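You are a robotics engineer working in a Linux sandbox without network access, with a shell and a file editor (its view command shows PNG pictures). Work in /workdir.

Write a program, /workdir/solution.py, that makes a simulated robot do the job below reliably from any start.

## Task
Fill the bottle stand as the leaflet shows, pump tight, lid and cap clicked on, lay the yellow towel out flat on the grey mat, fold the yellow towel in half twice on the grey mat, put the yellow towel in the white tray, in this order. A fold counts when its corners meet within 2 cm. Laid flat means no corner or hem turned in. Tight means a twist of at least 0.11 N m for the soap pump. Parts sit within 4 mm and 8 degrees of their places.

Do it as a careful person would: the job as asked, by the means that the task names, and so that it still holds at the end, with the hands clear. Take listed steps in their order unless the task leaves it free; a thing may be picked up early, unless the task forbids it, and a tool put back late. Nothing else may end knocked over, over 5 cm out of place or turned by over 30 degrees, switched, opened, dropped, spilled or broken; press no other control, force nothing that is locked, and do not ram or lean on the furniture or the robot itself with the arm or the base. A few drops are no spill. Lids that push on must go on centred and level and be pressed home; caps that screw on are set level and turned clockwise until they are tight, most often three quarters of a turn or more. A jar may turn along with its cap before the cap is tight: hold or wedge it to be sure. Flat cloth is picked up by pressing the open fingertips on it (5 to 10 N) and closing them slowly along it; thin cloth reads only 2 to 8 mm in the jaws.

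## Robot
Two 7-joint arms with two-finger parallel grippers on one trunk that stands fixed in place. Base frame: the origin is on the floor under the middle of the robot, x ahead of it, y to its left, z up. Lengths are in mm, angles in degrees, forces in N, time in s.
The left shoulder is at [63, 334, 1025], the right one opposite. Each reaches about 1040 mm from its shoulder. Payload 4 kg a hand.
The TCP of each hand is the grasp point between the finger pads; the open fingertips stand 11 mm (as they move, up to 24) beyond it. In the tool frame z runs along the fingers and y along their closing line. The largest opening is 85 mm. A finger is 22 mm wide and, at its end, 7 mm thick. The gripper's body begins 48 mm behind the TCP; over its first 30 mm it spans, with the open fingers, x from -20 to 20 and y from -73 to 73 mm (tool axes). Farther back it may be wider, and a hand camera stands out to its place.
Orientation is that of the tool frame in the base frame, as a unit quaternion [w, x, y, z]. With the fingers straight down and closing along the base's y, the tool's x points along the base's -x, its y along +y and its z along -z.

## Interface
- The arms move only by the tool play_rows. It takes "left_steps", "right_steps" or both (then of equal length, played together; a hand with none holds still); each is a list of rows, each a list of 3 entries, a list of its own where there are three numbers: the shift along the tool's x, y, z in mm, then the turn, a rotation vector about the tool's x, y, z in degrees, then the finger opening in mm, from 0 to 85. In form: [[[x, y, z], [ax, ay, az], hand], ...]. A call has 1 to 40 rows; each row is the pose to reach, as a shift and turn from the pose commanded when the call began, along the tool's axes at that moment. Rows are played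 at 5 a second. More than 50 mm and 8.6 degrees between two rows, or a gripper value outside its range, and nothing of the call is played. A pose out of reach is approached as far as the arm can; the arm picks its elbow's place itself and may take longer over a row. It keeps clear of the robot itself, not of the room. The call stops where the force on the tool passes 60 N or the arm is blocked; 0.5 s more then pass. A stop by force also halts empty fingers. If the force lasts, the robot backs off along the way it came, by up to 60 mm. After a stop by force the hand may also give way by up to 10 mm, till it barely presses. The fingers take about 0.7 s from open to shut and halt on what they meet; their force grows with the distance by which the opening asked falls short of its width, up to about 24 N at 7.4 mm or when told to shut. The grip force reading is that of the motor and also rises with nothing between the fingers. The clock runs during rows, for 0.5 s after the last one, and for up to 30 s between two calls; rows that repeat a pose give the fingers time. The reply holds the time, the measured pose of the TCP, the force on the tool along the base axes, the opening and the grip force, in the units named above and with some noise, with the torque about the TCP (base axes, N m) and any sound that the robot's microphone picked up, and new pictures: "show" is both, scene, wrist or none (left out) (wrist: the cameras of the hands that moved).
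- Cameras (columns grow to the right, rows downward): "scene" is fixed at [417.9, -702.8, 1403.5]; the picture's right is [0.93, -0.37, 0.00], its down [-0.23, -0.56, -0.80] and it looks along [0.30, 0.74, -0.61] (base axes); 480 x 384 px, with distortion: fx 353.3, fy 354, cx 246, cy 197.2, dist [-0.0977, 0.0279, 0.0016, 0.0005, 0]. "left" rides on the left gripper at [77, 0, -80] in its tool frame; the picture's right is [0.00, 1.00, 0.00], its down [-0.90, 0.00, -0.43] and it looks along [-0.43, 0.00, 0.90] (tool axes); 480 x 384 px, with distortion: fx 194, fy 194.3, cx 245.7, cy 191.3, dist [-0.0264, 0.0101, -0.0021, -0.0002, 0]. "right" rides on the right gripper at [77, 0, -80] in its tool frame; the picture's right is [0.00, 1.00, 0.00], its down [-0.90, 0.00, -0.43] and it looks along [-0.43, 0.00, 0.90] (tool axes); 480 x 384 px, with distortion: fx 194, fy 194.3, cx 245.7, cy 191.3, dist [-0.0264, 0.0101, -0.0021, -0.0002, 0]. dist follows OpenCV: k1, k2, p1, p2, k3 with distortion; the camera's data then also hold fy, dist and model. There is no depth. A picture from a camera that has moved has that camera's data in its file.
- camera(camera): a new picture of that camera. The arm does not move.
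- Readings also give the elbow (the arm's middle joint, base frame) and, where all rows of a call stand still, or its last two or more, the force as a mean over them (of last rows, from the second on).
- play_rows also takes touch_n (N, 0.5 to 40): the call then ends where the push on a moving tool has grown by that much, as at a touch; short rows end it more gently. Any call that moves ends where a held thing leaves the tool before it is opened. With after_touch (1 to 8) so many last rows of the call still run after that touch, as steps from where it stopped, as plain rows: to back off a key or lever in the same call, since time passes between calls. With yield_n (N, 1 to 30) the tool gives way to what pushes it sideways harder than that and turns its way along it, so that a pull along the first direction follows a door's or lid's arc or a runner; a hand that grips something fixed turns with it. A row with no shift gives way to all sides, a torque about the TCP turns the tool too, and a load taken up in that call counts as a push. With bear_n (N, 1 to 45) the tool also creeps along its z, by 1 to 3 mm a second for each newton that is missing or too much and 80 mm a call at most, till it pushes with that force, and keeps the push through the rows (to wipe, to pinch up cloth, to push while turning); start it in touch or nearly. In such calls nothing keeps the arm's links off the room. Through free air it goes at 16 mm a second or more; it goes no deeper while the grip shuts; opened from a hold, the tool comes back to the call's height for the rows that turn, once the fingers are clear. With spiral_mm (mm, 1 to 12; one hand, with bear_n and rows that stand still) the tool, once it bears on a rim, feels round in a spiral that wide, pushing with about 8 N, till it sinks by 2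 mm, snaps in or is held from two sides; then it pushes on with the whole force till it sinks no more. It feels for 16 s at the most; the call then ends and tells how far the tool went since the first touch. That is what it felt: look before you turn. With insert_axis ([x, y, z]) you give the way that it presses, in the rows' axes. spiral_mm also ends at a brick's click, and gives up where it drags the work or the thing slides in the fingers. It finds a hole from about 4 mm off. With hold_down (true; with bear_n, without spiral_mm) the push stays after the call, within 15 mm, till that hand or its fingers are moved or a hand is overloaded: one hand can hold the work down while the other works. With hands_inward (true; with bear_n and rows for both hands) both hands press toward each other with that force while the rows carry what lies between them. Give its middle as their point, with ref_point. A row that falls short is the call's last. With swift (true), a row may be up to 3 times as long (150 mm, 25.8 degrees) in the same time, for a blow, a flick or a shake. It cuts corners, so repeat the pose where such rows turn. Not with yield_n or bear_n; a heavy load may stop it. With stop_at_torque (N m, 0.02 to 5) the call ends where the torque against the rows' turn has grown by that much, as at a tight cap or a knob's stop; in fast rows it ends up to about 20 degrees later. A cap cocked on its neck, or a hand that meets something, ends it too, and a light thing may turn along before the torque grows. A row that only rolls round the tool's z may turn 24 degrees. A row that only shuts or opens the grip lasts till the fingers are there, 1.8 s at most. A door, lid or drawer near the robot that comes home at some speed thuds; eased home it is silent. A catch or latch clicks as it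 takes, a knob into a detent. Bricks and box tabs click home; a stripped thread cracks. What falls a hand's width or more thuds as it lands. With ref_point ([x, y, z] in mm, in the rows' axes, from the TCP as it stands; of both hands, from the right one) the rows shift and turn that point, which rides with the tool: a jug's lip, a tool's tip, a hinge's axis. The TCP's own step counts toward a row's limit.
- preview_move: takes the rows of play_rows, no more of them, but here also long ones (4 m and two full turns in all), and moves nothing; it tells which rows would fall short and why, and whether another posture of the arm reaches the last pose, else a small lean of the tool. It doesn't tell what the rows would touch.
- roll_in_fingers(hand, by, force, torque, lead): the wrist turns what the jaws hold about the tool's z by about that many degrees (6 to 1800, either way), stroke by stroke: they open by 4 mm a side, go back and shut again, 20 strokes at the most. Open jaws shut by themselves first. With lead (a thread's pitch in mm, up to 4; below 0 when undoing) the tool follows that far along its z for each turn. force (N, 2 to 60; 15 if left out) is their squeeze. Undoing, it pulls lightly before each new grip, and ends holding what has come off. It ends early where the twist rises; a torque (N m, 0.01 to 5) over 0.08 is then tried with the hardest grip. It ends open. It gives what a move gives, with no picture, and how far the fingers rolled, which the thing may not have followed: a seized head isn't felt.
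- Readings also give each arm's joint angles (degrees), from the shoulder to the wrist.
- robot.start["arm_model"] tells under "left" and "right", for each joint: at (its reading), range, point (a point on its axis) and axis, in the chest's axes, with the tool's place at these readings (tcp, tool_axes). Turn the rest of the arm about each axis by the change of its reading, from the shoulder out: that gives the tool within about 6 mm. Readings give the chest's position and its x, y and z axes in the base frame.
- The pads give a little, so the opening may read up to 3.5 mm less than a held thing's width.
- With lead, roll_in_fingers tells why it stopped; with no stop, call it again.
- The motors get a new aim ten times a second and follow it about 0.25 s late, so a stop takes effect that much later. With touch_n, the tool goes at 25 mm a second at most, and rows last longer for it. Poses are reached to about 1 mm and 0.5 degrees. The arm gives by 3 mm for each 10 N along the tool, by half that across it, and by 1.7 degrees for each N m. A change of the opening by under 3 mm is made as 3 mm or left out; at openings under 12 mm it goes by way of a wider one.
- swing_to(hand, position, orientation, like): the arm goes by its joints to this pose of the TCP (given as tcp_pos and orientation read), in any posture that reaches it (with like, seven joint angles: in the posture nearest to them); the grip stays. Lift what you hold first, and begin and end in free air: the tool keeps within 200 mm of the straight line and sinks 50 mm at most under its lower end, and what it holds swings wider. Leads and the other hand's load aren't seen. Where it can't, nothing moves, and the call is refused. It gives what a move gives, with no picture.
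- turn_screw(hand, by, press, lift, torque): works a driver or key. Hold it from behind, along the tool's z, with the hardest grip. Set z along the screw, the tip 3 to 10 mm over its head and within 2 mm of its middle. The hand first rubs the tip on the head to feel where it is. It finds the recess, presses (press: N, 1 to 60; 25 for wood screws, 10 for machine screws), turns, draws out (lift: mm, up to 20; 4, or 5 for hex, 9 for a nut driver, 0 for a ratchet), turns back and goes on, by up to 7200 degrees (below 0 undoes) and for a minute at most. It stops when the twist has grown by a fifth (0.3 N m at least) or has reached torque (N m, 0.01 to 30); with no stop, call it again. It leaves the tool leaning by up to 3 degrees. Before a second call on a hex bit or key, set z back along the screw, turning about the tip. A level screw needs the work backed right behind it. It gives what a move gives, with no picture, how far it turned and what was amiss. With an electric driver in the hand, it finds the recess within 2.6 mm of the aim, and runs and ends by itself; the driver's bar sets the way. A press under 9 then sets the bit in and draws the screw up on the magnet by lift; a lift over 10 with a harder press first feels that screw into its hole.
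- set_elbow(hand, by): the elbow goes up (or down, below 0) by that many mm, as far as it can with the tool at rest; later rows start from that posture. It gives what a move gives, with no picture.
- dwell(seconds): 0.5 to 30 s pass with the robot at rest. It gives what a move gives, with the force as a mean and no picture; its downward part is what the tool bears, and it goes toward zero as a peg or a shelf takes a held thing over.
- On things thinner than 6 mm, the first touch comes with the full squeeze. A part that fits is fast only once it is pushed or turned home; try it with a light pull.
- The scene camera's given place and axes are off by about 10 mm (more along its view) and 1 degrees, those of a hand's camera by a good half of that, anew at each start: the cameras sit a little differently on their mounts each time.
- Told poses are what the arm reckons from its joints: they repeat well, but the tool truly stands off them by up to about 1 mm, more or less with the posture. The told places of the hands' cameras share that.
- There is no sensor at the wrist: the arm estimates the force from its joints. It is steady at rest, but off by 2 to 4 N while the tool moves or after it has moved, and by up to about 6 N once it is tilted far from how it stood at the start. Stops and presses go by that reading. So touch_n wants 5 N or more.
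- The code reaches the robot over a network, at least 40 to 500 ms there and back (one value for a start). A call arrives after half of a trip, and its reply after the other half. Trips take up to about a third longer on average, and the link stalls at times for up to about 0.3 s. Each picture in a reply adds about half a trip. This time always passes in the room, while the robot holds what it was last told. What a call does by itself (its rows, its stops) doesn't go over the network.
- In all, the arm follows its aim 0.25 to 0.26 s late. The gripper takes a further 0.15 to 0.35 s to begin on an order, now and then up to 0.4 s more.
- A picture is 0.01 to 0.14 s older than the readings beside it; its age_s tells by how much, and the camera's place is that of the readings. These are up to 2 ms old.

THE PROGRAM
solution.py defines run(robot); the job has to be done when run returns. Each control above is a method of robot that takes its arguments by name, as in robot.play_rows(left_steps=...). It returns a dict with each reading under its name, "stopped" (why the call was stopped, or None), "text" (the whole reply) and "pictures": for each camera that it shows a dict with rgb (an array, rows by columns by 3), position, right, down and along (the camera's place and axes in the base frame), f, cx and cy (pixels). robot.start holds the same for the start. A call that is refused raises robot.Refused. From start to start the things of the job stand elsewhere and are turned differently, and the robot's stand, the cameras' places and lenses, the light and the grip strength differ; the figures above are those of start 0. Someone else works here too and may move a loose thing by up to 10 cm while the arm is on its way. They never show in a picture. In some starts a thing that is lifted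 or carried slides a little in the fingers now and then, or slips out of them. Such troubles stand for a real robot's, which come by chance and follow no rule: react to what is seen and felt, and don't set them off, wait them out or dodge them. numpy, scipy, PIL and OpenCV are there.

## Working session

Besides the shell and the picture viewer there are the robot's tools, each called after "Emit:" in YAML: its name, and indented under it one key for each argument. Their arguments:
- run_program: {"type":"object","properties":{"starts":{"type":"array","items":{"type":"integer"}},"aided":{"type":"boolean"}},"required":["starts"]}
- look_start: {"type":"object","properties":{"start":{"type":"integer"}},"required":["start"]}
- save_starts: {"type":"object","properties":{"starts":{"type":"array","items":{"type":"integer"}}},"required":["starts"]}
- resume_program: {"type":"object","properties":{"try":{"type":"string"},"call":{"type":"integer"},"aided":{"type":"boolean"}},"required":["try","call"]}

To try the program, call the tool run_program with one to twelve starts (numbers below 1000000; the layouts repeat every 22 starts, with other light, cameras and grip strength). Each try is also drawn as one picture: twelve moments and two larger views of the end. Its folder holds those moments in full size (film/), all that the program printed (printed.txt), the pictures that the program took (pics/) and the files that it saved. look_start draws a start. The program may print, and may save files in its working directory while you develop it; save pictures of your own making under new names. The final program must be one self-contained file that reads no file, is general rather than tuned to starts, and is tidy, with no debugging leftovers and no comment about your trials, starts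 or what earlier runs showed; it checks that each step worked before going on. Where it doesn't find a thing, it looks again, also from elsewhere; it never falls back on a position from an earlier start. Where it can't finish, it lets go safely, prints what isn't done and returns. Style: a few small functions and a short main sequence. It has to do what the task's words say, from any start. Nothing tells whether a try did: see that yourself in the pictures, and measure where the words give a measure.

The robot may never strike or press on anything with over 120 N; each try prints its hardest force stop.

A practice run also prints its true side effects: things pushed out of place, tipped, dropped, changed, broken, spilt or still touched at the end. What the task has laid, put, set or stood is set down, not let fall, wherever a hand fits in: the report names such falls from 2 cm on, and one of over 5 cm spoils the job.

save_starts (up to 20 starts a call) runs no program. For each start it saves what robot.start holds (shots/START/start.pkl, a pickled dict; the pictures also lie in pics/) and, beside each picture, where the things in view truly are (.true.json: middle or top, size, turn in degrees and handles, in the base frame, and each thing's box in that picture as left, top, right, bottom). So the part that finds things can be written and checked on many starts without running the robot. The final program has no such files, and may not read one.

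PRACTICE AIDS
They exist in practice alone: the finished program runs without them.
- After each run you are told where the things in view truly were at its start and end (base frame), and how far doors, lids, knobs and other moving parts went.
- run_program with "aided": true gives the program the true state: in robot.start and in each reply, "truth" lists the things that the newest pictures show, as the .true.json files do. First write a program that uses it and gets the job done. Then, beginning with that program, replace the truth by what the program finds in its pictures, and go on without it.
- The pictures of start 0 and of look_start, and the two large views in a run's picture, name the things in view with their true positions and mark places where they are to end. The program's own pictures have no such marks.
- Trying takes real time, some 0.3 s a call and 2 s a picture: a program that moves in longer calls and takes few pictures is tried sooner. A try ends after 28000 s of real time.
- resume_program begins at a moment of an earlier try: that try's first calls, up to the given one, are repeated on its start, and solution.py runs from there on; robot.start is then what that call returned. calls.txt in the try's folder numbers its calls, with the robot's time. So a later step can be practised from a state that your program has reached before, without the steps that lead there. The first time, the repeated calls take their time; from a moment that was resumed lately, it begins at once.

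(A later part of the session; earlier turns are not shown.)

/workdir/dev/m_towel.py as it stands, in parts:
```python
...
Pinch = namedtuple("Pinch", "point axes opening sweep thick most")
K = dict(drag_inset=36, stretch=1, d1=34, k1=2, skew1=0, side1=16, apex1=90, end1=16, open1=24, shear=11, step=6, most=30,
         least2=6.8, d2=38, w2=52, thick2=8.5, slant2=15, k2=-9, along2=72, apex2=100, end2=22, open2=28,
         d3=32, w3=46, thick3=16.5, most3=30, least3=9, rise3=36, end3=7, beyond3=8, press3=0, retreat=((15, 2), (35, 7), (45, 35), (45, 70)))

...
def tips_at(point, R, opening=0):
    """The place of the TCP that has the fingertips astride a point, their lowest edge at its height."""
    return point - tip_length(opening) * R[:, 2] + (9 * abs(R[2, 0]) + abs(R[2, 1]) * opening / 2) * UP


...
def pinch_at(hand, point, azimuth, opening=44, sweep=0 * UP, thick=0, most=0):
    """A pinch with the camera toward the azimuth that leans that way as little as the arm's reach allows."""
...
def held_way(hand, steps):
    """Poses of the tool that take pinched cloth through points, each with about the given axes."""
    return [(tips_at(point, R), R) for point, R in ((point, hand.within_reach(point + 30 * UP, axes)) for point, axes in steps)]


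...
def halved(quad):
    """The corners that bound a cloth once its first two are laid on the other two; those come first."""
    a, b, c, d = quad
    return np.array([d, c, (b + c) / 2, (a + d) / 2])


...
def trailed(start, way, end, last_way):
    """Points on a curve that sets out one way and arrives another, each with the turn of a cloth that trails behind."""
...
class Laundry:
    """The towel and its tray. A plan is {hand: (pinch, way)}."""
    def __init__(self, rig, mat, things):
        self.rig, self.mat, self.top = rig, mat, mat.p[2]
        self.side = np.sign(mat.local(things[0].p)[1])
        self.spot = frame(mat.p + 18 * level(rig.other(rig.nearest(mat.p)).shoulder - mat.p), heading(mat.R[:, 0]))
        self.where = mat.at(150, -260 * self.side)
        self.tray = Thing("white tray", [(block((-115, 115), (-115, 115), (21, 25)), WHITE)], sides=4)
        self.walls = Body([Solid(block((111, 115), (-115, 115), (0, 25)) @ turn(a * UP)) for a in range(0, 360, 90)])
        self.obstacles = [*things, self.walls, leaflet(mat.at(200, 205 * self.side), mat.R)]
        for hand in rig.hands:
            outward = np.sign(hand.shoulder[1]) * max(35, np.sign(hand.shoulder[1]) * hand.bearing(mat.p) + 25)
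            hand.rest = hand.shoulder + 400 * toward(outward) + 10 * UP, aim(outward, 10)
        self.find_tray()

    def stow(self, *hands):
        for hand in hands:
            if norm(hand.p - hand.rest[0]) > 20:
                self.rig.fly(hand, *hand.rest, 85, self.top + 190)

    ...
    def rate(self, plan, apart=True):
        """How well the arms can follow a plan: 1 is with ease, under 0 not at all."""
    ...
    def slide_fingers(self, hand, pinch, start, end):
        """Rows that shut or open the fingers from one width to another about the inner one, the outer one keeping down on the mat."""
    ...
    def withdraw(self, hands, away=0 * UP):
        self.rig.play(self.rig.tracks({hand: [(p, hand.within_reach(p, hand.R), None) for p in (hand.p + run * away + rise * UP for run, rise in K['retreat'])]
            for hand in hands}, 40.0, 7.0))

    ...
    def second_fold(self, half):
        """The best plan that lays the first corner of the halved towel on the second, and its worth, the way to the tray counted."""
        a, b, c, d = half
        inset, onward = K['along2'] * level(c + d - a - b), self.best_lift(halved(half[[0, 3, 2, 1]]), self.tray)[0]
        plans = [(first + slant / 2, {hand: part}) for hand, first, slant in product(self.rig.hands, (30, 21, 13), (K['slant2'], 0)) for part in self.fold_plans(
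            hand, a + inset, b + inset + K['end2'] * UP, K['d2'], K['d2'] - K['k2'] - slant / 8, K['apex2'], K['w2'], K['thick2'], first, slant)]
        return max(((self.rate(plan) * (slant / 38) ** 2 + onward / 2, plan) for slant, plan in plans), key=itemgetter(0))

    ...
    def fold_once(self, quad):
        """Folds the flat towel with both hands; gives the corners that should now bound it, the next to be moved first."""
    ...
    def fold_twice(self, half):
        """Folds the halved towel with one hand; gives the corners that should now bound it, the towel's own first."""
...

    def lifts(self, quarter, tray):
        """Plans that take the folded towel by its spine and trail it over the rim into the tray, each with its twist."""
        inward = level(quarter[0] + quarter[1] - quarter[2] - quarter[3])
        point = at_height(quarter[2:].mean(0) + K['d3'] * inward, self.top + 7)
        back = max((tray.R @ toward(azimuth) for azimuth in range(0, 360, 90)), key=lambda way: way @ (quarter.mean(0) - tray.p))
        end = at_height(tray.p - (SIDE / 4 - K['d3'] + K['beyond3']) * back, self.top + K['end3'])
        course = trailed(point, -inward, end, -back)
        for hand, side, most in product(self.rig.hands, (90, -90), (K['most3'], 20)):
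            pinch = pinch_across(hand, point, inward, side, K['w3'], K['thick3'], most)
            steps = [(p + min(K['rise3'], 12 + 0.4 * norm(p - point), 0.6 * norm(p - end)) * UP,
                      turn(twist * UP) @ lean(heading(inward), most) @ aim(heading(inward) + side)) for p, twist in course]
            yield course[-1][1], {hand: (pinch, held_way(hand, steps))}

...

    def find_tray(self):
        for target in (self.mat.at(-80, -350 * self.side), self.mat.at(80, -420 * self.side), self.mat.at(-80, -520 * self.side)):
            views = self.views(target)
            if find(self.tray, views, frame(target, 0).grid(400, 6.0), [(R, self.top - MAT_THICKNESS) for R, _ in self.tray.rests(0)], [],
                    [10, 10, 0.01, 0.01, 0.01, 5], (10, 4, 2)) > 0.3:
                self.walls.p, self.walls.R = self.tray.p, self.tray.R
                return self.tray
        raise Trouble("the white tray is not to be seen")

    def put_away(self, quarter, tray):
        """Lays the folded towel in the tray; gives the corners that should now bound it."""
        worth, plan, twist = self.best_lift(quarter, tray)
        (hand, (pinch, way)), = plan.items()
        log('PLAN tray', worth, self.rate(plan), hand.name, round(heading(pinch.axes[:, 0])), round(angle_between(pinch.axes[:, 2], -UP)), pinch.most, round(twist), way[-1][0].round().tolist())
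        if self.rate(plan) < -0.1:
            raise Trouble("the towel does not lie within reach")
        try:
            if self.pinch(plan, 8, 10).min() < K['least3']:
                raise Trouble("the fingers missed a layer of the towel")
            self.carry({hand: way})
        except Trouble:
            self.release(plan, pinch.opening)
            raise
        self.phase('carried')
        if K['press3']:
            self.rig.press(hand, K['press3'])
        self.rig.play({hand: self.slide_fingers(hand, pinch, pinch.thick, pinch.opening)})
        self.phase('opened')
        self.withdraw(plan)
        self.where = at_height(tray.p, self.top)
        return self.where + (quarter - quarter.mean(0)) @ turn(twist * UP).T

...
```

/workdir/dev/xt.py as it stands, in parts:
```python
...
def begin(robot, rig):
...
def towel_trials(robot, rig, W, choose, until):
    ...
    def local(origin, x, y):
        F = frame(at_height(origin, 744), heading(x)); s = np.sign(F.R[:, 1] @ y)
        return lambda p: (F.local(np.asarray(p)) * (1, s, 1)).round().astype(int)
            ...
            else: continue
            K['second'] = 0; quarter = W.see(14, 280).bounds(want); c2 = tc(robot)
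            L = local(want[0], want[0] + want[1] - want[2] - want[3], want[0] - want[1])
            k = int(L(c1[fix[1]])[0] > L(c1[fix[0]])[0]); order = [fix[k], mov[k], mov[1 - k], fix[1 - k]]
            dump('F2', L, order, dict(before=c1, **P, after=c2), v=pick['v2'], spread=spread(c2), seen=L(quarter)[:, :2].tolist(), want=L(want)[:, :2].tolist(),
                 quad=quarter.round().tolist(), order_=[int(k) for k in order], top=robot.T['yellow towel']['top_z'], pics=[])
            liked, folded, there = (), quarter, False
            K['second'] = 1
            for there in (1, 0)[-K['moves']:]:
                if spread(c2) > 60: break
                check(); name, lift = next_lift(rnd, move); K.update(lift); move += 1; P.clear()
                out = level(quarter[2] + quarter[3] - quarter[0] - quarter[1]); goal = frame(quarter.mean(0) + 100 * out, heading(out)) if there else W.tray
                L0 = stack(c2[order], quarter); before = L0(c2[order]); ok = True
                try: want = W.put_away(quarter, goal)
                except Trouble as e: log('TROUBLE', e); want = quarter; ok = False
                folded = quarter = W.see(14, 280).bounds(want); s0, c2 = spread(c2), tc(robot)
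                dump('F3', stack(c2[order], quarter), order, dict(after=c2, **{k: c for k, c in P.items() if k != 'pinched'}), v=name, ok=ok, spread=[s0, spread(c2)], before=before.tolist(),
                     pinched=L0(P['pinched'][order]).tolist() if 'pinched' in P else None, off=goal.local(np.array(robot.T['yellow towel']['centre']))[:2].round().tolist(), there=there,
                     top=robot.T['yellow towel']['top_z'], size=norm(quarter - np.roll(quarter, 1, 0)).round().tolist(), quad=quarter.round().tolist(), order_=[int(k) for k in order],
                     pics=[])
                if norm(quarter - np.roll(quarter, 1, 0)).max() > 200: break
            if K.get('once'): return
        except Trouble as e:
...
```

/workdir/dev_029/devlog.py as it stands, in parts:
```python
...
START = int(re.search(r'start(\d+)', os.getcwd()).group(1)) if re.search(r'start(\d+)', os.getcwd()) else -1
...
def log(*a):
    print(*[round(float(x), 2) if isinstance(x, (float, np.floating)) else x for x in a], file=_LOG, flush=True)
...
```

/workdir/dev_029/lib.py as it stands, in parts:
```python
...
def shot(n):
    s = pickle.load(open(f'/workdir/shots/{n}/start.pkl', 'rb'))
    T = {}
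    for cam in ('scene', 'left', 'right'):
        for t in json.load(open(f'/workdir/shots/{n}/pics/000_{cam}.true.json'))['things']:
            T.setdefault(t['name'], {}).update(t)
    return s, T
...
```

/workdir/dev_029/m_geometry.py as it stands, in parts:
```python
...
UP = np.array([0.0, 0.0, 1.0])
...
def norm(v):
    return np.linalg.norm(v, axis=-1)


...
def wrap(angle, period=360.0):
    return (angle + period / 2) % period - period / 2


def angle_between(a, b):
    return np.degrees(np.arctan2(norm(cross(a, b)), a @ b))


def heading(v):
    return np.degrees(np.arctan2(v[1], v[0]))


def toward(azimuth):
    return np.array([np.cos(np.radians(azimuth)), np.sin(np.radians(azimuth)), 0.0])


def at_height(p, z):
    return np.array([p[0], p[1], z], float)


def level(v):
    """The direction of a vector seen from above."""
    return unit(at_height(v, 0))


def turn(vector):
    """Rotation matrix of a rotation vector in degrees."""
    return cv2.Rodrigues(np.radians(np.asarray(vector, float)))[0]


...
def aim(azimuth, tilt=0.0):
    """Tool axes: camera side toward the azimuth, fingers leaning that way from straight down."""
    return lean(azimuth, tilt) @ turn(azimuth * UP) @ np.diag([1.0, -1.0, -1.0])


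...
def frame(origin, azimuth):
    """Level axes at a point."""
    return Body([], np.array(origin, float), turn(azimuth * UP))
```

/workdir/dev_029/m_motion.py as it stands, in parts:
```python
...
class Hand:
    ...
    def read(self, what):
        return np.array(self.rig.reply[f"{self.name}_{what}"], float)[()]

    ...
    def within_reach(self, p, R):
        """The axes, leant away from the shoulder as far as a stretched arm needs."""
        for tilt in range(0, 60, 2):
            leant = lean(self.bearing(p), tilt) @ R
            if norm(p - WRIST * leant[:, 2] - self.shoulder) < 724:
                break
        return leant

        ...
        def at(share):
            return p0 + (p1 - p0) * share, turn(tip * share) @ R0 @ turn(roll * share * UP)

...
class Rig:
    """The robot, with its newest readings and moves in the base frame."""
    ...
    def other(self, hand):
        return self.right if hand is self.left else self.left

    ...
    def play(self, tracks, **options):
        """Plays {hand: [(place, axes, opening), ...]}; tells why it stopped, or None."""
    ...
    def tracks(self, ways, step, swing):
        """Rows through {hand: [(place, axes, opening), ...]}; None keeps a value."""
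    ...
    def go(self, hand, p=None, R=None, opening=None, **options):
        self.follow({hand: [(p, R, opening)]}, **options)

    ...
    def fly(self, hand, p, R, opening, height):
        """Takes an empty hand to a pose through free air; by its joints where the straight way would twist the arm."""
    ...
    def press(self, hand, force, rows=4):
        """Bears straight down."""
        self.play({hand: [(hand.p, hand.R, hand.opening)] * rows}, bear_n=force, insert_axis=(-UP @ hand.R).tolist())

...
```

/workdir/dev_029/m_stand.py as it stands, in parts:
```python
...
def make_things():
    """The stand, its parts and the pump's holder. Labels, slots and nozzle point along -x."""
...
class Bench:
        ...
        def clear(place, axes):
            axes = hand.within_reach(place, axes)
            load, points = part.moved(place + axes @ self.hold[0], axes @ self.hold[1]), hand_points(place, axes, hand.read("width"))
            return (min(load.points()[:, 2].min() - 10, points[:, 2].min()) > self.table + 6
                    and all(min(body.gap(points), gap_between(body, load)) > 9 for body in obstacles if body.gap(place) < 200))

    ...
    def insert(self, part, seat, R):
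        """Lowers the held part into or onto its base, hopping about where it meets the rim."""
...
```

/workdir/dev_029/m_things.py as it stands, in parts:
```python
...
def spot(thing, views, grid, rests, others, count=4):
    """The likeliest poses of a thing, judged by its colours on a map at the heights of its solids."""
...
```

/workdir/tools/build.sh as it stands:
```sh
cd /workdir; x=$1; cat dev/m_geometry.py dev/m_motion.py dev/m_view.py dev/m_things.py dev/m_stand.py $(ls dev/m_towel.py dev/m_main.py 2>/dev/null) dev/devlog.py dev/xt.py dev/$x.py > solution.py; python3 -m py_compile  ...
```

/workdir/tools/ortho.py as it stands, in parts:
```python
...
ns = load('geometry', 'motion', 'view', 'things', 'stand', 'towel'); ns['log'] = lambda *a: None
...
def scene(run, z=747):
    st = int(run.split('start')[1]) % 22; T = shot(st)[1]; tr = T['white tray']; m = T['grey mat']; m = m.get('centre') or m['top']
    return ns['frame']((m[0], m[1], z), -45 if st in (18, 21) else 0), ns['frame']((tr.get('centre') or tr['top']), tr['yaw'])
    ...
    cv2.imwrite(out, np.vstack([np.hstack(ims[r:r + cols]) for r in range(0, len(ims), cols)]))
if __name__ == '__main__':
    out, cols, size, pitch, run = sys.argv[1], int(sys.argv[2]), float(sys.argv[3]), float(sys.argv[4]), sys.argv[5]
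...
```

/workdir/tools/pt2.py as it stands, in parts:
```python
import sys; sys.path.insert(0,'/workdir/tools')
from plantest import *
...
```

```bash
cd /workdir; python3 - <<'E'
s=open('dev/m_towel.py').read()
a=s.index('    def lifts('); b=s.index('    def find_tray(')
s=s[:a]+'''    def grip_on(self, quarter):
        """Where the folded towel is taken, and the way in which it is drawn from there."""
        along, inward = level(quarter[3] - quarter[2]), level(quarter[1] - quarter[2])
        pull = -level(inward + K['diag3'] * along)
        return at_height(quarter[2] + K['pu'] * along + K['pv'] * inward, self.top + 7), pull

    def slide(self, quarter, goal, twist):
        """Presses on the folded towel and slides it to a place, turning it; gives the corners that should now bound it."""
        middle, plans = at_height(quarter.mean(0), self.top + 10), []
        for hand, azimuth in product(self.rig.hands, range(0, 360, 30)):
            pinch = pinch_at(hand, middle, azimuth, 70)
            steps = [(middle + (at_height(goal, middle[2]) - middle) * min(1, 1.4 * share), aim(azimuth + twist * share ** 1.3)) for share in np.linspace(0, 1, 7)[1:]]
            plans.append({hand: (pinch, [(tips_at(p, R, 70), R) for p, R in ((p, hand.within_reach(p + 40 * UP, R)) for p, R in steps)])})
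        plan = max(plans, key=lambda plan: self.rate(plan) - max(abs(R[2, 1]) for _, way in plan.values() for _, R in way))
        (hand, (pinch, way)), = plan.items()
        log('PLAN slide', self.rate(plan), hand.name, round(heading(pinch.axes[:, 0])), round(angle_between(pinch.axes[:, 2], -UP)), round(twist), [round(angle_between(R[:, 2], -UP)) for _, R in way])
        self.stow(self.rig.other(hand))
        self.rig.fly(hand, tips_at(pinch.point + 50 * UP, pinch.axes, 70), pinch.axes, 70, self.top + 170)
        self.rig.go(hand, tips_at(pinch.point + 8 * UP, pinch.axes, 70), step=15)
        self.rig.press(hand, K['force4'])
        sunk = hand.p[2] - tips_at(pinch.point, pinch.axes, 70)[2]
        self.rig.play(self.rig.tracks({hand: [(p + sunk * UP, R, None) for p, R in way + way[-1:]]}, 20.0, 7.0), bear_n=K['force4'], insert_axis=(-UP @ hand.R).tolist())
        self.withdraw(plan)
        self.where = at_height(goal, self.top)
        return self.where + (quarter - quarter.mean(0)) @ turn(twist * UP).T

    def lifts(self, quarter, tray):
        """Plans that take the folded towel where all its layers join and trail it over the rim into the tray, each with its twist."""
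        point, pull = self.grip_on(quarter)
        back = max((tray.R @ toward(azimuth + 45 * K['diag3']) for azimuth in range(0, 360, 90)), key=lambda way: way @ (quarter.mean(0) - tray.p + 40 * self.mat.R[:, 0]))
        end = at_height(tray.p - ((point - quarter.mean(0)) @ pull + K['beyond3']) * back, self.top + K['end3'])
        course = trailed(point, pull, end, -back)
        for hand, side in product(self.rig.hands, (0, 180)):
            steps = [(p + min(K['rise3'], 15 + norm(p - point), 0.9 * norm(p - end)) * UP, aim(heading(pull) + side + twist)) for p, twist in course]
            yield course[-1][1], {hand: (pinch_at(hand, point, heading(pull) + side, K['w3']), held_way(hand, steps))}

    def best_lift(self, quarter, tray):
        return max(((self.rate(plan), plan, twist) for twist, plan in self.lifts(quarter, tray)), key=itemgetter(0))

'''+s[b:]
s=s.replace('''        if K['press3']:
            self.rig.press(hand, K['press3'])
        self.rig.play({hand: self.slide_fingers(hand, pinch, pinch.thick, pinch.opening)})
''','''        self.rig.press(hand, K['press3'])
        self.rig.play({hand: [(hand.p, hand.R, pinch.opening)] * 7}, bear_n=K['press3'], insert_axis=(-UP @ hand.R).tolist())
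''')
s=s.replace("self.pinch(plan, 8, 10).min() < K['least3']","self.pinch(plan, K['force3'], K['height3']).min() < K['least3']")
s=s.replace("d3=32, w3=46, thick3=16.5, most3=30, least3=9, rise3=36, end3=7, beyond3=8, press3=0,","diag3=0, pu=75, pv=16, w3=85, force3=10, height3=10, least3=3, rise3=40, end3=7, beyond3=5, press3=6, force4=6,")
s=s.replace("inset, onward = K['along2'] * level(c + d - a - b), self.best_lift(halved(half[[0, 3, 2, 1]]), self.tray)[0]","inset = K['along2'] * level(c + d - a - b)")
s=s.replace("self.rate(plan) * (slant / 38) ** 2 + onward / 2, plan) for slant, plan in plans)","self.rate(plan) * (slant / 38) ** 2 * (1 - abs(pinch.axes[2, 0])) ** 3, plan) for slant, plan in plans for pinch, _ in plan.values())")
s=s.replace("shear=11","shear=8").replace("least2=6.8, d2=38, w2=52","least2=6, d2=40, w2=54")
open('dev/m_towel.py','w').write(s)

s=open('dev/xt.py').read()
a=s.index("            for there in (1, 0)[-K['moves']:]:"); b=s.index("                L0 = stack(c2[order], quarter); before = L0(c2[order]); ok = True")
s=s[:a]+'''            for there in K['moves']:
                if spread(c2) > 60: break
                name, lift = next_lift(rnd, move); K.update(lift); move += 1; P.clear()
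                out = W.grip_on(quarter)[1]; goal = frame(quarter.mean(0) + 75 * out, heading(out) - 45 * K['diag3']) if there else W.tray
'''+s[b:]
s=s.replace("                try: want = W.put_away(quarter, goal)\n","""                try:
                    if there == 2:
                        place = W.mat.at(*((-10, 70) if K['diag3'] else (-70, 70))); name = 'slide'
                        want = W.slide(quarter, place, wrap(heading(W.tray.p - place) + 10 * K['diag3'] - heading(out)))
                    else: want = W.put_away(quarter, goal)
""")
open('dev/xt.py','w').write(s)
E
cat > dev/x20.py <<'E'

V1 = dict(A=dict(end1=16), B=dict(end1=24), C=dict(end1=16, retreat1=((10, 4), (20, 16), (24, 35), (24, 70))))
LIFTS = dict(S=dict(diag3=0, pu=75, pv=16, w3=85, height3=10), T=dict(diag3=0, pu=75, pv=22, w3=70, height3=10),
             X=dict(diag3=1, pu=42, pv=42, w3=85, height3=10), Y=dict(diag3=1, pu=19, pv=19, w3=85, height3=0))
TOWELS = (3, 10, 13, 18, 21, 5, 8, 16, 25, 32, 35, 54)
def choose(r, trial):
    k = TOWELS.index(START) + trial; b = 'ABC'[k % 3]
    return {**V1[b], 'v1': b, 'v2': 'C', 'moves': (2, 1, 1, 0), 'once': 1}
def next_lift(r, move):
    k = TOWELS.index(START)
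    name = ('ST', 'XY')[k % 2][(k // 2 + move) % 2]
    return name, LIFTS[name]

def job(robot, rig):
    mat, B = begin(robot, rig)
    towel_trials(robot, rig, Laundry(rig, mat, [B.stand]), choose, 260)
E
sh tools/build.sh x20; cat > tools/plantest.py <<'E'
import sys,time,types; sys.path.insert(0,'/workdir/tools')
from ortho import *
ns['log']=lambda *a: print('   ',*a) if a[0][:4]=='PLAN' else None; globals().update(ns)
def setup(n):
    s,T=shot(n); rig=Rig(types.SimpleNamespace(start=s))
    mat=frame(T['grey mat']['top'],T['grey mat']['yaw']+90)
    things=make_things(); stand,soap,jar,gargle,cap,lid,pump,holder=things
    stand.p=at_height(mat.at(45,323),740); stand.R=mat.R
    for t,o in ((soap,(0,65,6)),(jar,(0,-2.5,6)),(gargle,(0,-69,6)),(cap,(0,-69,74)),(pump,(0,65,95))): t.p=stand.place(np.array(o,float)); t.R=mat.R
    Laundry.find_tray=lambda s: None; W=Laundry(rig,mat,[stand,soap,jar,gargle,cap,pump]); W.walls.p=W.tray.p=at_height(T['white tray']['top'],740); W.walls.R=W.tray.R=turn(T['white tray']['yaw']*UP)
    def pinch(plan,*a):
        for h,(p,w) in plan.items(): h.p,h.R=w[-1]
        return np.array([19.])
    W.pinch=pinch; W.release=W.withdraw=lambda *a: None; W.rig.play=W.rig.fly=W.rig.go=lambda *a,**k: None
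    W.carry=lambda ways: print('      ',[(h.name,w[-1][0].round().tolist(),round(angle_between(w[-1][1][:,2],-UP))) for h,w in ways.items()])
    W.close_corner=lambda h,c,z=3: c; W.stow=lambda *a: None
    return W,T
if __name__=='__main__':
  for n in (0,18,5):
    W,T=setup(n); print('START',n,W.tray.p,T['white tray']['yaw'])
    quad=np.array([W.spot.at(a*146+15,b*156,3) for a,b in ((-1,-1),(1,-1),(1,1),(-1,1))])
    t0=time.time(); half=W.fold_once(quad); q0=W.fold_twice(half); print('    %.1f s'%(time.time()-t0), q0[:,:2].round().tolist())
    for name in 'SX':
        K.update(LIFTS[name]); out=W.grip_on(q0)[1]; place = W.mat.at(*((-10, 70) if K['diag3'] else (-70, 70)))
        qu=W.slide(q0, place, wrap(heading(W.tray.p - place) + 10 * K['diag3'] - heading(out)))
        for k in range(2):
            out = W.grip_on(qu)[1]; qu=W.put_away(qu,frame(qu.mean(0) + 75 * out, heading(out) - 45 * K['diag3']))
        q2=W.put_away(qu,W.tray); print(W.tray.local(q2)[:,:2].round().tolist())
E
python3 tools/plantest.py
```

```text
1894 solution.py
START 0 [ 632. -280.  740.] -87.0
    PLAN fold 0.32800000000000007 -1.5693548047489851 [('left', 88, 0, 0, 12), ('right', 88, 0, 0, 18)]
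       [('left', [824.0, 214.0, 787.0], 12), ('right', [822.0, -69.0, 787.0], 18)]
    PLAN fold 0.2976161194774008 -90.0 [('left', 1, 9, 30, 26)]
       [('left', [784.0, -31.0, 795.0], 26)]
    2.8 s [[861.0, -76.0], [715.0, -76.0], [715.0, 80.0], [861.0, 80.0]]Traceback (most recent call last):
  File "/workdir/tools/plantest.py", line 24, in <module>
    K.update(LIFTS[name]); out=W.grip_on(q0)[1]; place = W.mat.at(*((-10, 70) if K['diag3'] else (-70, 70)))
             ^^^^^
NameError: name 'LIFTS' is not defined
```

```bash
cd /workdir; sed -i "s/^def setup(n):/exec(open('\/workdir\/dev\/x20.py').read())\ndef setup(n):/" tools/plantest.py; python3 tools/plantest.py | grep -v '^       '
```

```text
START 0 [ 632. -280.  740.] -87.0
    PLAN fold 0.32800000000000007 -1.5693548047489851 [('left', 88, 0, 0, 12), ('right', 88, 0, 0, 18)]
    PLAN fold 0.2976161194774008 -90.0 [('left', 1, 9, 30, 26)]
    4.2 s [[861.0, -76.0], [715.0, -76.0], [715.0, 80.0], [861.0, 80.0]]
    PLAN slide 0.336 left -30 16 178 [6, 0, 0, 0, 0, 0]
    PLAN tray 0.4 0.4 left -92 0 0 1 [641.0, 18.0, 775.0]
    PLAN tray 0.4 0.4 left -91 0 0 1 [641.0, -57.0, 775.0]
    PLAN tray 0.4 0.4 right -90 0 0 1 [636.0, -347.0, 775.0]
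[[-80.0, -70.0], [-75.0, 76.0], [80.0, 70.0], [75.0, -76.0]]
    PLAN slide 0.336 left -30 16 136 [10, 4, 0, 0, 0, 0]
    PLAN tray 0.4 0.4 left -89 0 0 2 [706.0, 33.0, 775.0]
    PLAN tray 0.376 0.376 left -88 0 0 2 [708.0, -41.0, 776.0]
    PLAN tray 0.4 0.4 right -86 0 0 -38 [597.0, -319.0, 775.0]
[[-83.0, 67.0], [61.0, 87.0], [83.0, -67.0], [-61.0, -87.0]]
START 18 [ 182. -719.  740.] -138.0
    PLAN fold 0.032348910136675714 -136.46880071438582 [('left', -46, 16, 0, 33), ('right', -46, 0, 0, 0)]
    PLAN fold 0.36796038672119175 134.99999999999997 [('right', -135, 8, 30, 0)]
    2.3 s [[288.0, -515.0], [398.0, -404.0], [501.0, -508.0], [391.0, -618.0]]
    PLAN slide 0.4 right 0 0 -91 [0, 0, 0, 0, 0, 0]
    PLAN tray 0.4 0.4 right -136 0 0 -1 [400.0, -509.0, 775.0]
    PLAN tray 0.4 0.4 right -137 0 0 -1 [344.0, -559.0, 775.0]
    PLAN tray 0.4 0.4 right -139 0 0 2 [136.0, -760.0, 775.0]
[[-72.0, -79.0], [-74.0, 77.0], [72.0, 79.0], [74.0, -77.0]]
    PLAN slide 0.4 right 0 0 -134 [0, 0, 0, 0, 0, 0]
    PLAN tray 0.4 0.4 right -134 0 0 -2 [453.0, -548.0, 775.0]
    PLAN tray 0.4 0.4 right -135 0 0 -2 [399.0, -600.0, 775.0]
    PLAN tray 0.4 0.4 right -137 0 0 -35 [130.0, -716.0, 775.0]
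[[-91.0, 56.0], [62.0, 87.0], [91.0, -56.0], [-62.0, -87.0]]
START 5 [ 626. -435.  740.] -91.0
    PLAN fold 0.32 1.5693548047489851 [('left', -88, 0, 0, 20), ('right', 92, 0, 0, 12)]
    PLAN fold 0.30251135198543705 90.0 [('right', -1, 9, 30, 24)]
    2.8 s [[861.0, 56.0], [715.0, 56.0], [715.0, -100.0], [861.0, -100.0]]
    PLAN slide 0.336 right 30 16 -3 [8, 2, 0, 0, 0, 0]
    PLAN tray 0.4 0.4 right -93 0 0 -1 [638.0, -182.0, 775.0]
    PLAN tray 0.4 0.4 right -94 0 0 -1 [632.0, -257.0, 775.0]
    PLAN tray 0.4 0.4 right -95 0 0 3 [625.0, -502.0, 775.0]
[[-77.0, 74.0], [-79.0, -72.0], [77.0, -74.0], [79.0, 72.0]]
    PLAN slide 0.336 right 30 16 44 [12, 8, 4, 0, 0, 0]
    PLAN tray 0.4 0.4 right -91 0 0 -2 [702.0, -167.0, 775.0]
    PLAN tray 0.4 0.4 right -93 0 0 -2 [697.0, -242.0, 775.0]
    PLAN tray 0.4 0.4 right -94 0 0 -32 [588.0, -471.0, 775.0]
[[-89.0, 59.0], [-65.0, -85.0], [89.0, -59.0], [65.0, 85.0]]
```

Emit:
run_program:
  starts: [3,10,13,18,21,5,8,16,25,32,35,54]
  aided: true

```text
start 3: the program ran to its end; ended at 280 s after 150 calls; force stops 0; side effects: none; picture: runs/031_start3/film.png
truly, at the start (base frame, mm): soap bottle middle [681.0, 643.0, 791.0], turned 97.0 degrees; freshener jar middle [547.0, 464.0, 767.0], turned 97.0 degrees; gargle bottle middle [639.0, 309.0, 784.0], turned -121.0 degrees; soap pump middle [632.0, 415.0, 752.0], turned -64.0 degrees; vented lid middle [557.0, 321.0, 749.0], turned -113.0 degrees; dosing cap middle [671.0, 530.0, 752.0], turned 136.0 degrees; yellow towel middle [937.0, -196.0, 757.0], its own corners [[906.0, -217.0, 743.0], [943.0, -298.0, 744.0], [1008.0, -88.0, 743.0], [791.0, -118.0, 744.0]], 40% lying open; grey mat top [715.0, 90.0, 744.0], turned -90.0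 degrees; white tray top [637.0, -268.0, 744.0], turned -94.0 degrees; pump holder middle [658.0, 411.0, 791.0], turned -93.0 degrees; white tray middle [637.0, -268.0, 752.0], turned -94.0 degrees; bottle stand middle [760.0, 413.0, 753.0], turned -90.0 degrees
truly, at the end (base frame, mm): soap bottle middle [681.0, 643.0, 791.0], turned 97.0 degrees; freshener jar middle [547.0, 464.0, 767.0], turned 97.0 degrees; gargle bottle middle [639.0, 309.0, 784.0], turned -121.0 degrees; soap pump middle [632.0, 415.0, 752.0], turned -64.0 degrees; vented lid middle [557.0, 321.0, 749.0], turned -113.0 degrees; dosing cap middle [671.0, 530.0, 752.0], turned 136.0 degrees; yellow towel middle [634.0, -274.0, 756.0], its own corners [[565.0, -192.0, 753.0], [573.0, -195.0, 747.0], [554.0, -226.0, 764.0], [561.0, -196.0, 758.0]], 26% lying open; grey mat top [715.0, 90.0, 744.0], turned -90.0 degrees; white tray top [637.0, -268.0, 744.0], turned -94.0 degrees; white tray middle [637.0, -268.0, 752.0], turned -94.0 degrees; pump holder middle [658.0, 411.0, 791.0], turned -93.0 degrees

start 10: the program ran to its end; ended at 292 s after 150 calls; force stops 0; side effects: none; picture: runs/031_start10/film.png
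truly, at the start (base frame, mm): soap bottle middle [694.0, 632.0, 791.0], turned -168.0 degrees; freshener jar middle [594.0, 623.0, 767.0], turned -23.0 degrees; gargle bottle middle [660.0, 328.0, 784.0], turned -90.0 degrees; soap pump middle [653.0, 480.0, 752.0], turned 164.0 degrees; vented lid middle [560.0, 431.0, 749.0], turned -89.0 degrees; dosing cap middle [572.0, 360.0, 752.0], turned 174.0 degrees; yellow towel middle [917.0, -198.0, 759.0], its own corners [[884.0, -223.0, 743.0], [926.0, -299.0, 743.0], [996.0, -85.0, 745.0], [785.0, -95.0, 749.0]], 37% lying open; grey mat top [715.0, 90.0, 744.0], turned -90.0 degrees; white tray top [645.0, -245.0, 744.0], turned -90.0 degrees; white tray middle [645.0, -245.0, 752.0], turned -90.0 degrees; pump holder middle [652.0, 395.0, 791.0], turned -86.0 degrees
truly, at the end (base frame, mm): soap bottle middle [694.0, 632.0, 791.0], turned -168.0 degrees; freshener jar middle [594.0, 623.0, 767.0], turned -23.0 degrees; gargle bottle middle [660.0, 328.0, 784.0], turned -90.0 degrees; soap pump middle [653.0, 480.0, 752.0], turned 164.0 degrees; vented lid middle [560.0, 431.0, 749.0], turned -89.0 degrees; dosing cap middle [572.0, 360.0, 752.0], turned 174.0 degrees; yellow towel middle [624.0, -233.0, 756.0], its own corners [[683.0, -142.0, 754.0], [681.0, -139.0, 747.0], [668.0, -157.0, 768.0], [685.0, -148.0, 760.0]], 25% lying open; grey mat top [715.0, 90.0, 744.0], turned -90.0 degrees; white tray top [639.0, -241.0, 744.0], turned -92.0 degrees; white tray middle [639.0, -241.0, 752.0], turned -92.0 degrees; pump holder middle [652.0, 395.0, 791.0], turned -86.0 degrees

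start 13: the program ran to its end; ended at 301 s after 149 calls; force stops 0; side effects: none; picture: runs/031_start13/film.png
truly, at the start (base frame, mm): soap bottle middle [733.0, 566.0, 791.0], turned 163.0 degrees; freshener jar middle [637.0, 527.0, 767.0], turned -73.0 degrees; gargle bottle middle [529.0, 321.0, 784.0], turned -83.0 degrees; soap pump middle [633.0, 380.0, 752.0], turned 160.0 degrees; vented lid middle [535.0, 403.0, 749.0], turned -63.0 degrees; dosing cap middle [544.0, 491.0, 752.0], turned -68.0 degrees; yellow towel middle [917.0, -174.0, 758.0], its own corners [[895.0, -190.0, 743.0], [928.0, -275.0, 745.0], [980.0, -52.0, 745.0], [783.0, -84.0, 747.0]], 37% lying open; grey mat top [715.0, 90.0, 744.0], turned -90.0 degrees; white tray top [634.0, -249.0, 744.0], turned -87.0 degrees; white tray middle [634.0, -249.0, 752.0], turned -87.0 degrees; pump holder middle [672.0, 355.0, 791.0], turned -96.0 degrees
truly, at the end (base frame, mm): soap bottle middle [733.0, 566.0, 791.0], turned 163.0 degrees; freshener jar middle [637.0, 527.0, 767.0], turned -73.0 degrees; gargle bottle middle [529.0, 321.0, 784.0], turned -83.0 degrees; soap pump middle [633.0, 380.0, 752.0], turned 160.0 degrees; vented lid middle [535.0, 403.0, 749.0], turned -63.0 degrees; dosing cap middle [544.0, 491.0, 752.0], turned -68.0 degrees; yellow towel middle [628.0, -254.0, 758.0], its own corners [[553.0, -187.0, 754.0], [553.0, -186.0, 747.0], [546.0, -212.0, 762.0], [549.0, -192.0, 760.0]], 25% lying open; grey mat top [715.0, 90.0, 744.0], turned -90.0 degrees; white tray top [634.0, -249.0, 744.0], turned -87.0 degrees; white tray middle [634.0, -249.0, 752.0], turned -87.0 degrees; pump holder middle [672.0, 355.0, 791.0], turned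 -96.0 degrees

start 18: the program ran to its end; ended at 269 s after 105 calls; force stops 0; side effects: none; picture: runs/031_start18/film.png
truly, at the start (base frame, mm): soap bottle middle [870.0, -208.0, 791.0], turned 21.0 degrees; freshener jar middle [721.0, -88.0, 767.0], turned 125.0 degrees; gargle bottle middle [628.0, -300.0, 784.0], turned -141.0 degrees; soap pump middle [662.0, -124.0, 752.0], turned -132.0 degrees; vented lid middle [548.0, -178.0, 749.0], turned -21.0 degrees; dosing cap middle [583.0, -250.0, 752.0], turned -177.0 degrees; yellow towel middle [468.0, -842.0, 758.0], its own corners [[424.0, -835.0, 743.0], [402.0, -918.0, 743.0], [593.0, -803.0, 743.0], [414.0, -684.0, 749.0]], 41% lying open; grey mat top [499.0, -513.0, 744.0], turned -135.0 degrees; white tray top [182.0, -719.0, 744.0], turned -138.0 degrees; pump holder middle [679.0, -192.0, 791.0], turned -140.0 degrees; white tray middle [182.0, -719.0, 752.0], turned -138.0 degrees
truly, at the end (base frame, mm): soap bottle middle [870.0, -208.0, 791.0], turned 21.0 degrees; freshener jar middle [721.0, -88.0, 767.0], turned 125.0 degrees; gargle bottle middle [628.0, -300.0, 784.0], turned -141.0 degrees; soap pump middle [662.0, -124.0, 752.0], turned -132.0 degrees; vented lid middle [548.0, -178.0, 749.0], turned -21.0 degrees; dosing cap middle [585.0, -251.0, 752.0], turned -173.0 degrees; yellow towel middle [581.0, -495.0, 753.0], its own corners [[624.0, -583.0, 747.0], [446.0, -656.0, 747.0], [702.0, -513.0, 747.0], [594.0, -307.0, 743.0]], 59% lying open; grey mat top [499.0, -513.0, 744.0], turned -135.0 degrees; white tray top [182.0, -719.0, 744.0], turned -138.0 degrees; white tray middle [182.0, -719.0, 752.0], turned -138.0 degrees; bottle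 stand middle [759.0, -316.0, 753.0], turned -135.0 degrees

start 21: the program ran to its end; ended at 441 s after 200 calls; force stops 0; side effects: none; picture: runs/031_start21/film.png
truly, at the start (base frame, mm): soap bottle middle [703.0, -115.0, 791.0], turned 159.0 degrees; freshener jar middle [627.0, -170.0, 767.0], turned -114.0 degrees; gargle bottle middle [905.0, -186.0, 784.0], turned -131.0 degrees; soap pump middle [739.0, -181.0, 752.0], turned 41.0 degrees; vented lid middle [635.0, -296.0, 749.0], turned -168.0 degrees; dosing cap middle [577.0, -244.0, 752.0], turned 150.0 degrees; yellow towel middle [436.0, -889.0, 759.0], its own corners [[386.0, -865.0, 743.0], [368.0, -952.0, 743.0], [582.0, -913.0, 745.0], [446.0, -743.0, 743.0]], 36% lying open; grey mat top [499.0, -513.0, 744.0], turned -135.0 degrees; white tray top [197.0, -708.0, 744.0], turned -137.0 degrees
truly, at the end (base frame, mm): soap bottle middle [703.0, -115.0, 791.0], turned 159.0 degrees; freshener jar middle [627.0, -170.0, 767.0], turned -114.0 degrees; gargle bottle middle [905.0, -186.0, 784.0], turned -131.0 degrees; soap pump middle [739.0, -181.0, 752.0], turned 41.0 degrees; vented lid middle [635.0, -296.0, 749.0], turned -168.0 degrees; dosing cap middle [577.0, -244.0, 752.0], turned 150.0 degrees; yellow towel middle [191.0, -712.0, 758.0], its own corners [[174.0, -623.0, 769.0], [194.0, -612.0, 758.0], [192.0, -609.0, 751.0], [187.0, -611.0, 747.0]], 24% lying open; grey mat top [499.0, -513.0, 744.0], turned -135.0 degrees; white tray top [197.0, -709.0, 744.0], turned -137.0 degrees; white tray middle [197.0, -709.0, 752.0], turned -137.0 degrees

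start 5: the program ran to its end; ended at 354 s after 165 calls; force stops 0; side effects: none; picture: runs/031_start5/film.png
truly, at the start (base frame, mm): soap bottle middle [637.0, 380.0, 791.0], turned 61.0 degrees; freshener jar middle [591.0, 291.0, 767.0], turned -81.0 degrees; gargle bottle middle [621.0, 130.0, 784.0], turned -76.0 degrees; soap pump middle [508.0, 372.0, 752.0], turned 103.0 degrees; vented lid middle [541.0, 189.0, 749.0], turned -83.0 degrees; dosing cap middle [539.0, 113.0, 752.0], turned -142.0 degrees; yellow towel middle [944.0, -442.0, 759.0], its own corners [[912.0, -443.0, 743.0], [939.0, -536.0, 743.0], [1068.0, -354.0, 744.0], [847.0, -320.0, 744.0]], 39% lying open; grey mat top [715.0, -110.0, 744.0], turned -90.0 degrees; white tray top [626.0, -435.0, 744.0], turned -91.0 degrees; pump holder middle [655.0, 210.0, 791.0], turned -90.0 degrees; white tray middle [626.0, -435.0, 752.0], turned -91.0 degrees; bottle stand middle [760.0, 213.0, 753.0], turned -90.0 degrees
truly, at the end (base frame, mm): soap bottle middle [637.0, 380.0, 791.0], turned 61.0 degrees; freshener jar middle [591.0, 291.0, 767.0], turned -81.0 degrees; gargle bottle middle [621.0, 130.0, 784.0], turned -76.0 degrees; soap pump middle [508.0, 372.0, 752.0], turned 103.0 degrees; vented lid middle [541.0, 189.0, 749.0], turned -83.0 degrees; dosing cap middle [539.0, 113.0, 752.0], turned -142.0 degrees; yellow towel middle [614.0, -434.0, 757.0], its own corners [[665.0, -345.0, 761.0], [671.0, -363.0, 766.0], [680.0, -343.0, 752.0], [665.0, -341.0, 754.0]], 25% lying open; grey mat top [715.0, -110.0, 744.0], turned -90.0 degrees; white tray top [626.0, -435.0, 744.0], turned -91.0 degrees; white tray middle [626.0, -435.0, 752.0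], turned -91.0 degrees

start 8: the program ran to its end; ended at 373 s after 170 calls; force stops 0; side effects: none; picture: runs/031_start8/film.png
truly, at the start (base frame, mm): soap bottle middle [655.0, 498.0, 791.0], turned -90.0 degrees; freshener jar middle [569.0, 585.0, 767.0], turned -96.0 degrees; gargle bottle middle [630.0, 341.0, 784.0], turned -102.0 degrees; soap pump middle [487.0, 556.0, 752.0], turned 155.0 degrees; vented lid middle [567.0, 498.0, 749.0], turned -141.0 degrees; dosing cap middle [536.0, 361.0, 752.0], turned -123.0 degrees; yellow towel middle [943.0, -196.0, 760.0], its own corners [[909.0, -218.0, 743.0], [985.0, -288.0, 743.0], [978.0, -51.0, 744.0], [808.0, -168.0, 743.0]], 35% lying open; grey mat top [715.0, 90.0, 744.0], turned -90.0 degrees; white tray top [637.0, -283.0, 744.0], turned -88.0 degrees; white tray middle [637.0, -283.0, 752.0], turned -88.0 degrees
truly, at the end (base frame, mm): soap bottle middle [655.0, 498.0, 791.0], turned -90.0 degrees; freshener jar middle [569.0, 585.0, 767.0], turned -96.0 degrees; gargle bottle middle [630.0, 341.0, 784.0], turned -102.0 degrees; soap pump middle [487.0, 556.0, 752.0], turned 155.0 degrees; vented lid middle [567.0, 498.0, 749.0], turned -141.0 degrees; dosing cap middle [536.0, 361.0, 752.0], turned -123.0 degrees; yellow towel middle [628.0, -287.0, 758.0], its own corners [[546.0, -219.0, 752.0], [539.0, -226.0, 747.0], [600.0, -218.0, 747.0], [553.0, -241.0, 766.0]], 26% lying open; grey mat top [715.0, 90.0, 744.0], turned -90.0 degrees; white tray top [637.0, -283.0, 744.0], turned -88.0 degrees; white tray middle [637.0, -283.0, 752.0], turned -88.0 degrees; pump holder middle [655.0, 410.0, 791.0], turned -90.0 degrees

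start 16: the program ran to its end; ended at 347 s after 169 calls; force stops 0; side effects: none; picture: runs/031_start16/film.png
truly, at the start (base frame, mm): soap bottle middle [646.0, 610.0, 791.0], turned -53.0 degrees; freshener jar middle [560.0, 464.0, 767.0], turned -85.0 degrees; gargle bottle middle [682.0, 491.0, 784.0], turned -82.0 degrees; soap pump middle [649.0, 333.0, 759.0], turned 47.0 degrees; vented lid middle [544.0, 585.0, 749.0], turned -47.0 degrees; dosing cap middle [534.0, 382.0, 752.0], turned -116.0 degrees; yellow towel middle [901.0, -219.0, 758.0], its own corners [[878.0, -246.0, 743.0], [927.0, -320.0, 744.0], [959.0, -92.0, 745.0], [749.0, -146.0, 744.0]], 36% lying open; grey mat top [715.0, 90.0, 744.0], turned -90.0 degrees; white tray top [625.0, -278.0, 744.0], turned -89.0 degrees; pump holder middle [655.0, 410.0, 791.0], turned -90.0 degrees; bottle stand middle [760.0, 413.0, 753.0], turned -90.0 degrees; white tray middle [625.0, -278.0, 752.0], turned -89.0 degrees
truly, at the end (base frame, mm): soap bottle middle [646.0, 610.0, 791.0], turned -53.0 degrees; freshener jar middle [560.0, 464.0, 767.0], turned -85.0 degrees; gargle bottle middle [682.0, 491.0, 784.0], turned -82.0 degrees; soap pump middle [649.0, 333.0, 759.0], turned 47.0 degrees; vented lid middle [544.0, 585.0, 749.0], turned -47.0 degrees; dosing cap middle [534.0, 382.0, 752.0], turned -116.0 degrees; yellow towel middle [617.0, -277.0, 756.0], its own corners [[678.0, -190.0, 753.0], [663.0, -177.0, 749.0], [661.0, -196.0, 765.0], [678.0, -191.0, 760.0]], 26% lying open; grey mat top [715.0, 90.0, 744.0], turned -90.0 degrees; white tray top [625.0, -278.0, 744.0], turned -89.0 degrees; white tray middle [625.0, -278.0, 752.0], turned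 -89.0 degrees; pump holder middle [655.0, 410.0, 791.0], turned -90.0 degrees

start 25: the program ran to its end; ended at 282 s after 150 calls; force stops 0; side effects: none; picture: runs/031_start25/film.png
truly, at the start (base frame, mm): soap bottle middle [681.0, 643.0, 791.0], turned 97.0 degrees; freshener jar middle [547.0, 464.0, 767.0], turned 97.0 degrees; gargle bottle middle [639.0, 309.0, 784.0], turned -121.0 degrees; soap pump middle [632.0, 415.0, 752.0], turned -64.0 degrees; vented lid middle [557.0, 321.0, 749.0], turned -113.0 degrees; dosing cap middle [671.0, 530.0, 752.0], turned 136.0 degrees; yellow towel middle [937.0, -196.0, 757.0], its own corners [[906.0, -217.0, 743.0], [943.0, -298.0, 744.0], [1008.0, -88.0, 743.0], [791.0, -118.0, 744.0]], 40% lying open; grey mat top [715.0, 90.0, 744.0], turned -90.0 degrees; white tray top [637.0, -268.0, 744.0], turned -94.0 degrees; white tray middle [637.0, -268.0, 752.0], turned -94.0 degrees; pump holder middle [658.0, 411.0, 791.0], turned -93.0 degrees; bottle stand middle [760.0, 413.0, 753.0], turned -90.0 degrees
truly, at the end (base frame, mm): soap bottle middle [681.0, 643.0, 791.0], turned 97.0 degrees; freshener jar middle [547.0, 464.0, 767.0], turned 97.0 degrees; gargle bottle middle [639.0, 309.0, 784.0], turned -121.0 degrees; soap pump middle [632.0, 415.0, 752.0], turned -64.0 degrees; vented lid middle [557.0, 321.0, 749.0], turned -113.0 degrees; dosing cap middle [671.0, 530.0, 752.0], turned 136.0 degrees; yellow towel middle [632.0, -270.0, 757.0], its own corners [[562.0, -197.0, 754.0], [568.0, -189.0, 747.0], [549.0, -229.0, 763.0], [564.0, -198.0, 760.0]], 27% lying open; grey mat top [715.0, 90.0, 744.0], turned -90.0 degrees; white tray top [637.0, -268.0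, 744.0], turned -94.0 degrees; white tray middle [637.0, -268.0, 752.0], turned -94.0 degrees; pump holder middle [658.0, 411.0, 791.0], turned -93.0 degrees

start 32: the program ran to its end; ended at 279 s after 150 calls; force stops 0; side effects: none; picture: runs/031_start32/film.png
truly, at the start (base frame, mm): soap bottle middle [694.0, 632.0, 791.0], turned -168.0 degrees; freshener jar middle [594.0, 623.0, 767.0], turned -23.0 degrees; gargle bottle middle [660.0, 328.0, 784.0], turned -90.0 degrees; soap pump middle [653.0, 480.0, 752.0], turned 164.0 degrees; vented lid middle [560.0, 431.0, 749.0], turned -89.0 degrees; dosing cap middle [572.0, 360.0, 752.0], turned 174.0 degrees; yellow towel middle [917.0, -198.0, 759.0], its own corners [[884.0, -223.0, 743.0], [926.0, -299.0, 743.0], [996.0, -85.0, 745.0], [785.0, -95.0, 749.0]], 37% lying open; grey mat top [715.0, 90.0, 744.0], turned -90.0 degrees; white tray top [645.0, -245.0, 744.0], turned -90.0 degrees; white tray middle [645.0, -245.0, 752.0], turned -90.0 degrees; pump holder middle [652.0, 395.0, 791.0], turned -86.0 degrees; bottle stand middle [760.0, 413.0, 753.0], turned -90.0 degrees
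truly, at the end (base frame, mm): soap bottle middle [694.0, 632.0, 791.0], turned -168.0 degrees; freshener jar middle [594.0, 623.0, 767.0], turned -23.0 degrees; gargle bottle middle [660.0, 328.0, 784.0], turned -90.0 degrees; soap pump middle [653.0, 480.0, 752.0], turned 164.0 degrees; vented lid middle [560.0, 431.0, 749.0], turned -89.0 degrees; dosing cap middle [572.0, 360.0, 752.0], turned 174.0 degrees; yellow towel middle [626.0, -238.0, 757.0], its own corners [[686.0, -143.0, 753.0], [685.0, -152.0, 747.0], [671.0, -170.0, 766.0], [683.0, -145.0, 761.0]], 26% lying open; grey mat top [715.0, 90.0, 744.0], turned -90.0 degrees; white tray top [645.0, -245.0, 744.0], turned -90.0 degrees; white tray middle [645.0, -245.0, 752.0], turned -90.0 degrees; pump holder middle [652.0, 395.0, 791.0], turned -86.0 degrees

start 35: the program ran to its end; ended at 281 s after 150 calls; force stops 0; side effects: none; picture: runs/031_start35/film.png
truly, at the start (base frame, mm): soap bottle middle [732.0, 566.0, 791.0], turned 163.0 degrees; freshener jar middle [636.0, 527.0, 767.0], turned -73.0 degrees; gargle bottle middle [529.0, 321.0, 784.0], turned -83.0 degrees; soap pump middle [633.0, 380.0, 752.0], turned 160.0 degrees; vented lid middle [535.0, 403.0, 749.0], turned -63.0 degrees; dosing cap middle [544.0, 491.0, 752.0], turned -68.0 degrees; yellow towel middle [917.0, -173.0, 758.0], its own corners [[895.0, -190.0, 743.0], [928.0, -275.0, 745.0], [980.0, -51.0, 745.0], [783.0, -84.0, 747.0]], 37% lying open; grey mat top [715.0, 90.0, 744.0], turned -90.0 degrees; white tray top [634.0, -249.0, 744.0], turned -87.0 degrees; pump holder middle [672.0, 355.0, 791.0], turned -96.0 degrees; white tray middle [634.0, -249.0, 752.0], turned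 -87.0 degrees
truly, at the end (base frame, mm): soap bottle middle [732.0, 566.0, 791.0], turned 163.0 degrees; freshener jar middle [636.0, 527.0, 767.0], turned -73.0 degrees; gargle bottle middle [529.0, 321.0, 784.0], turned -83.0 degrees; soap pump middle [633.0, 380.0, 752.0], turned 160.0 degrees; vented lid middle [535.0, 403.0, 749.0], turned -63.0 degrees; dosing cap middle [544.0, 491.0, 752.0], turned -68.0 degrees; yellow towel middle [631.0, -252.0, 756.0], its own corners [[548.0, -182.0, 752.0], [553.0, -192.0, 747.0], [562.0, -208.0, 766.0], [549.0, -178.0, 760.0]], 26% lying open; grey mat top [715.0, 90.0, 744.0], turned -90.0 degrees; white tray top [634.0, -249.0, 744.0], turned -87.0 degrees; white tray middle [634.0, -249.0, 752.0], turned -87.0 degrees; pump holder middle [672.0, 355.0, 791.0], turned -96.0 degrees

start 54: the program ran to its end; ended at 325 s after 150 calls; force stops 0; side effects: none; picture: runs/031_start54/film.png
truly, at the start (base frame, mm): soap bottle middle [695.0, 632.0, 791.0], turned -168.0 degrees; freshener jar middle [594.0, 623.0, 767.0], turned -24.0 degrees; gargle bottle middle [660.0, 328.0, 784.0], turned -90.0 degrees; soap pump middle [653.0, 480.0, 752.0], turned 164.0 degrees; vented lid middle [560.0, 431.0, 749.0], turned -89.0 degrees; dosing cap middle [572.0, 360.0, 752.0], turned 174.0 degrees; yellow towel middle [917.0, -198.0, 759.0], its own corners [[883.0, -223.0, 743.0], [926.0, -299.0, 743.0], [996.0, -85.0, 745.0], [785.0, -95.0, 749.0]], 37% lying open; grey mat top [715.0, 90.0, 744.0], turned -90.0 degrees; white tray top [645.0, -245.0, 744.0], turned -90.0 degrees; white tray middle [645.0, -245.0, 752.0], turned -90.0 degrees
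truly, at the end (base frame, mm): soap bottle middle [695.0, 632.0, 791.0], turned -168.0 degrees; freshener jar middle [594.0, 623.0, 767.0], turned -24.0 degrees; gargle bottle middle [660.0, 328.0, 784.0], turned -90.0 degrees; soap pump middle [653.0, 480.0, 752.0], turned 164.0 degrees; vented lid middle [560.0, 431.0, 749.0], turned -89.0 degrees; dosing cap middle [572.0, 360.0, 752.0], turned 174.0 degrees; yellow towel middle [645.0, -248.0, 758.0], its own corners [[710.0, -162.0, 753.0], [703.0, -161.0, 747.0], [695.0, -173.0, 768.0], [712.0, -166.0, 759.0]], 25% lying open; grey mat top [715.0, 90.0, 744.0], turned -90.0 degrees; white tray top [645.0, -245.0, 744.0], turned -90.0 degrees; white tray middle [645.0, -245.0, 752.0], turned -90.0 degrees; pump holder middle [652.0, 395.0, 791.0], turned -86.0 degrees
```

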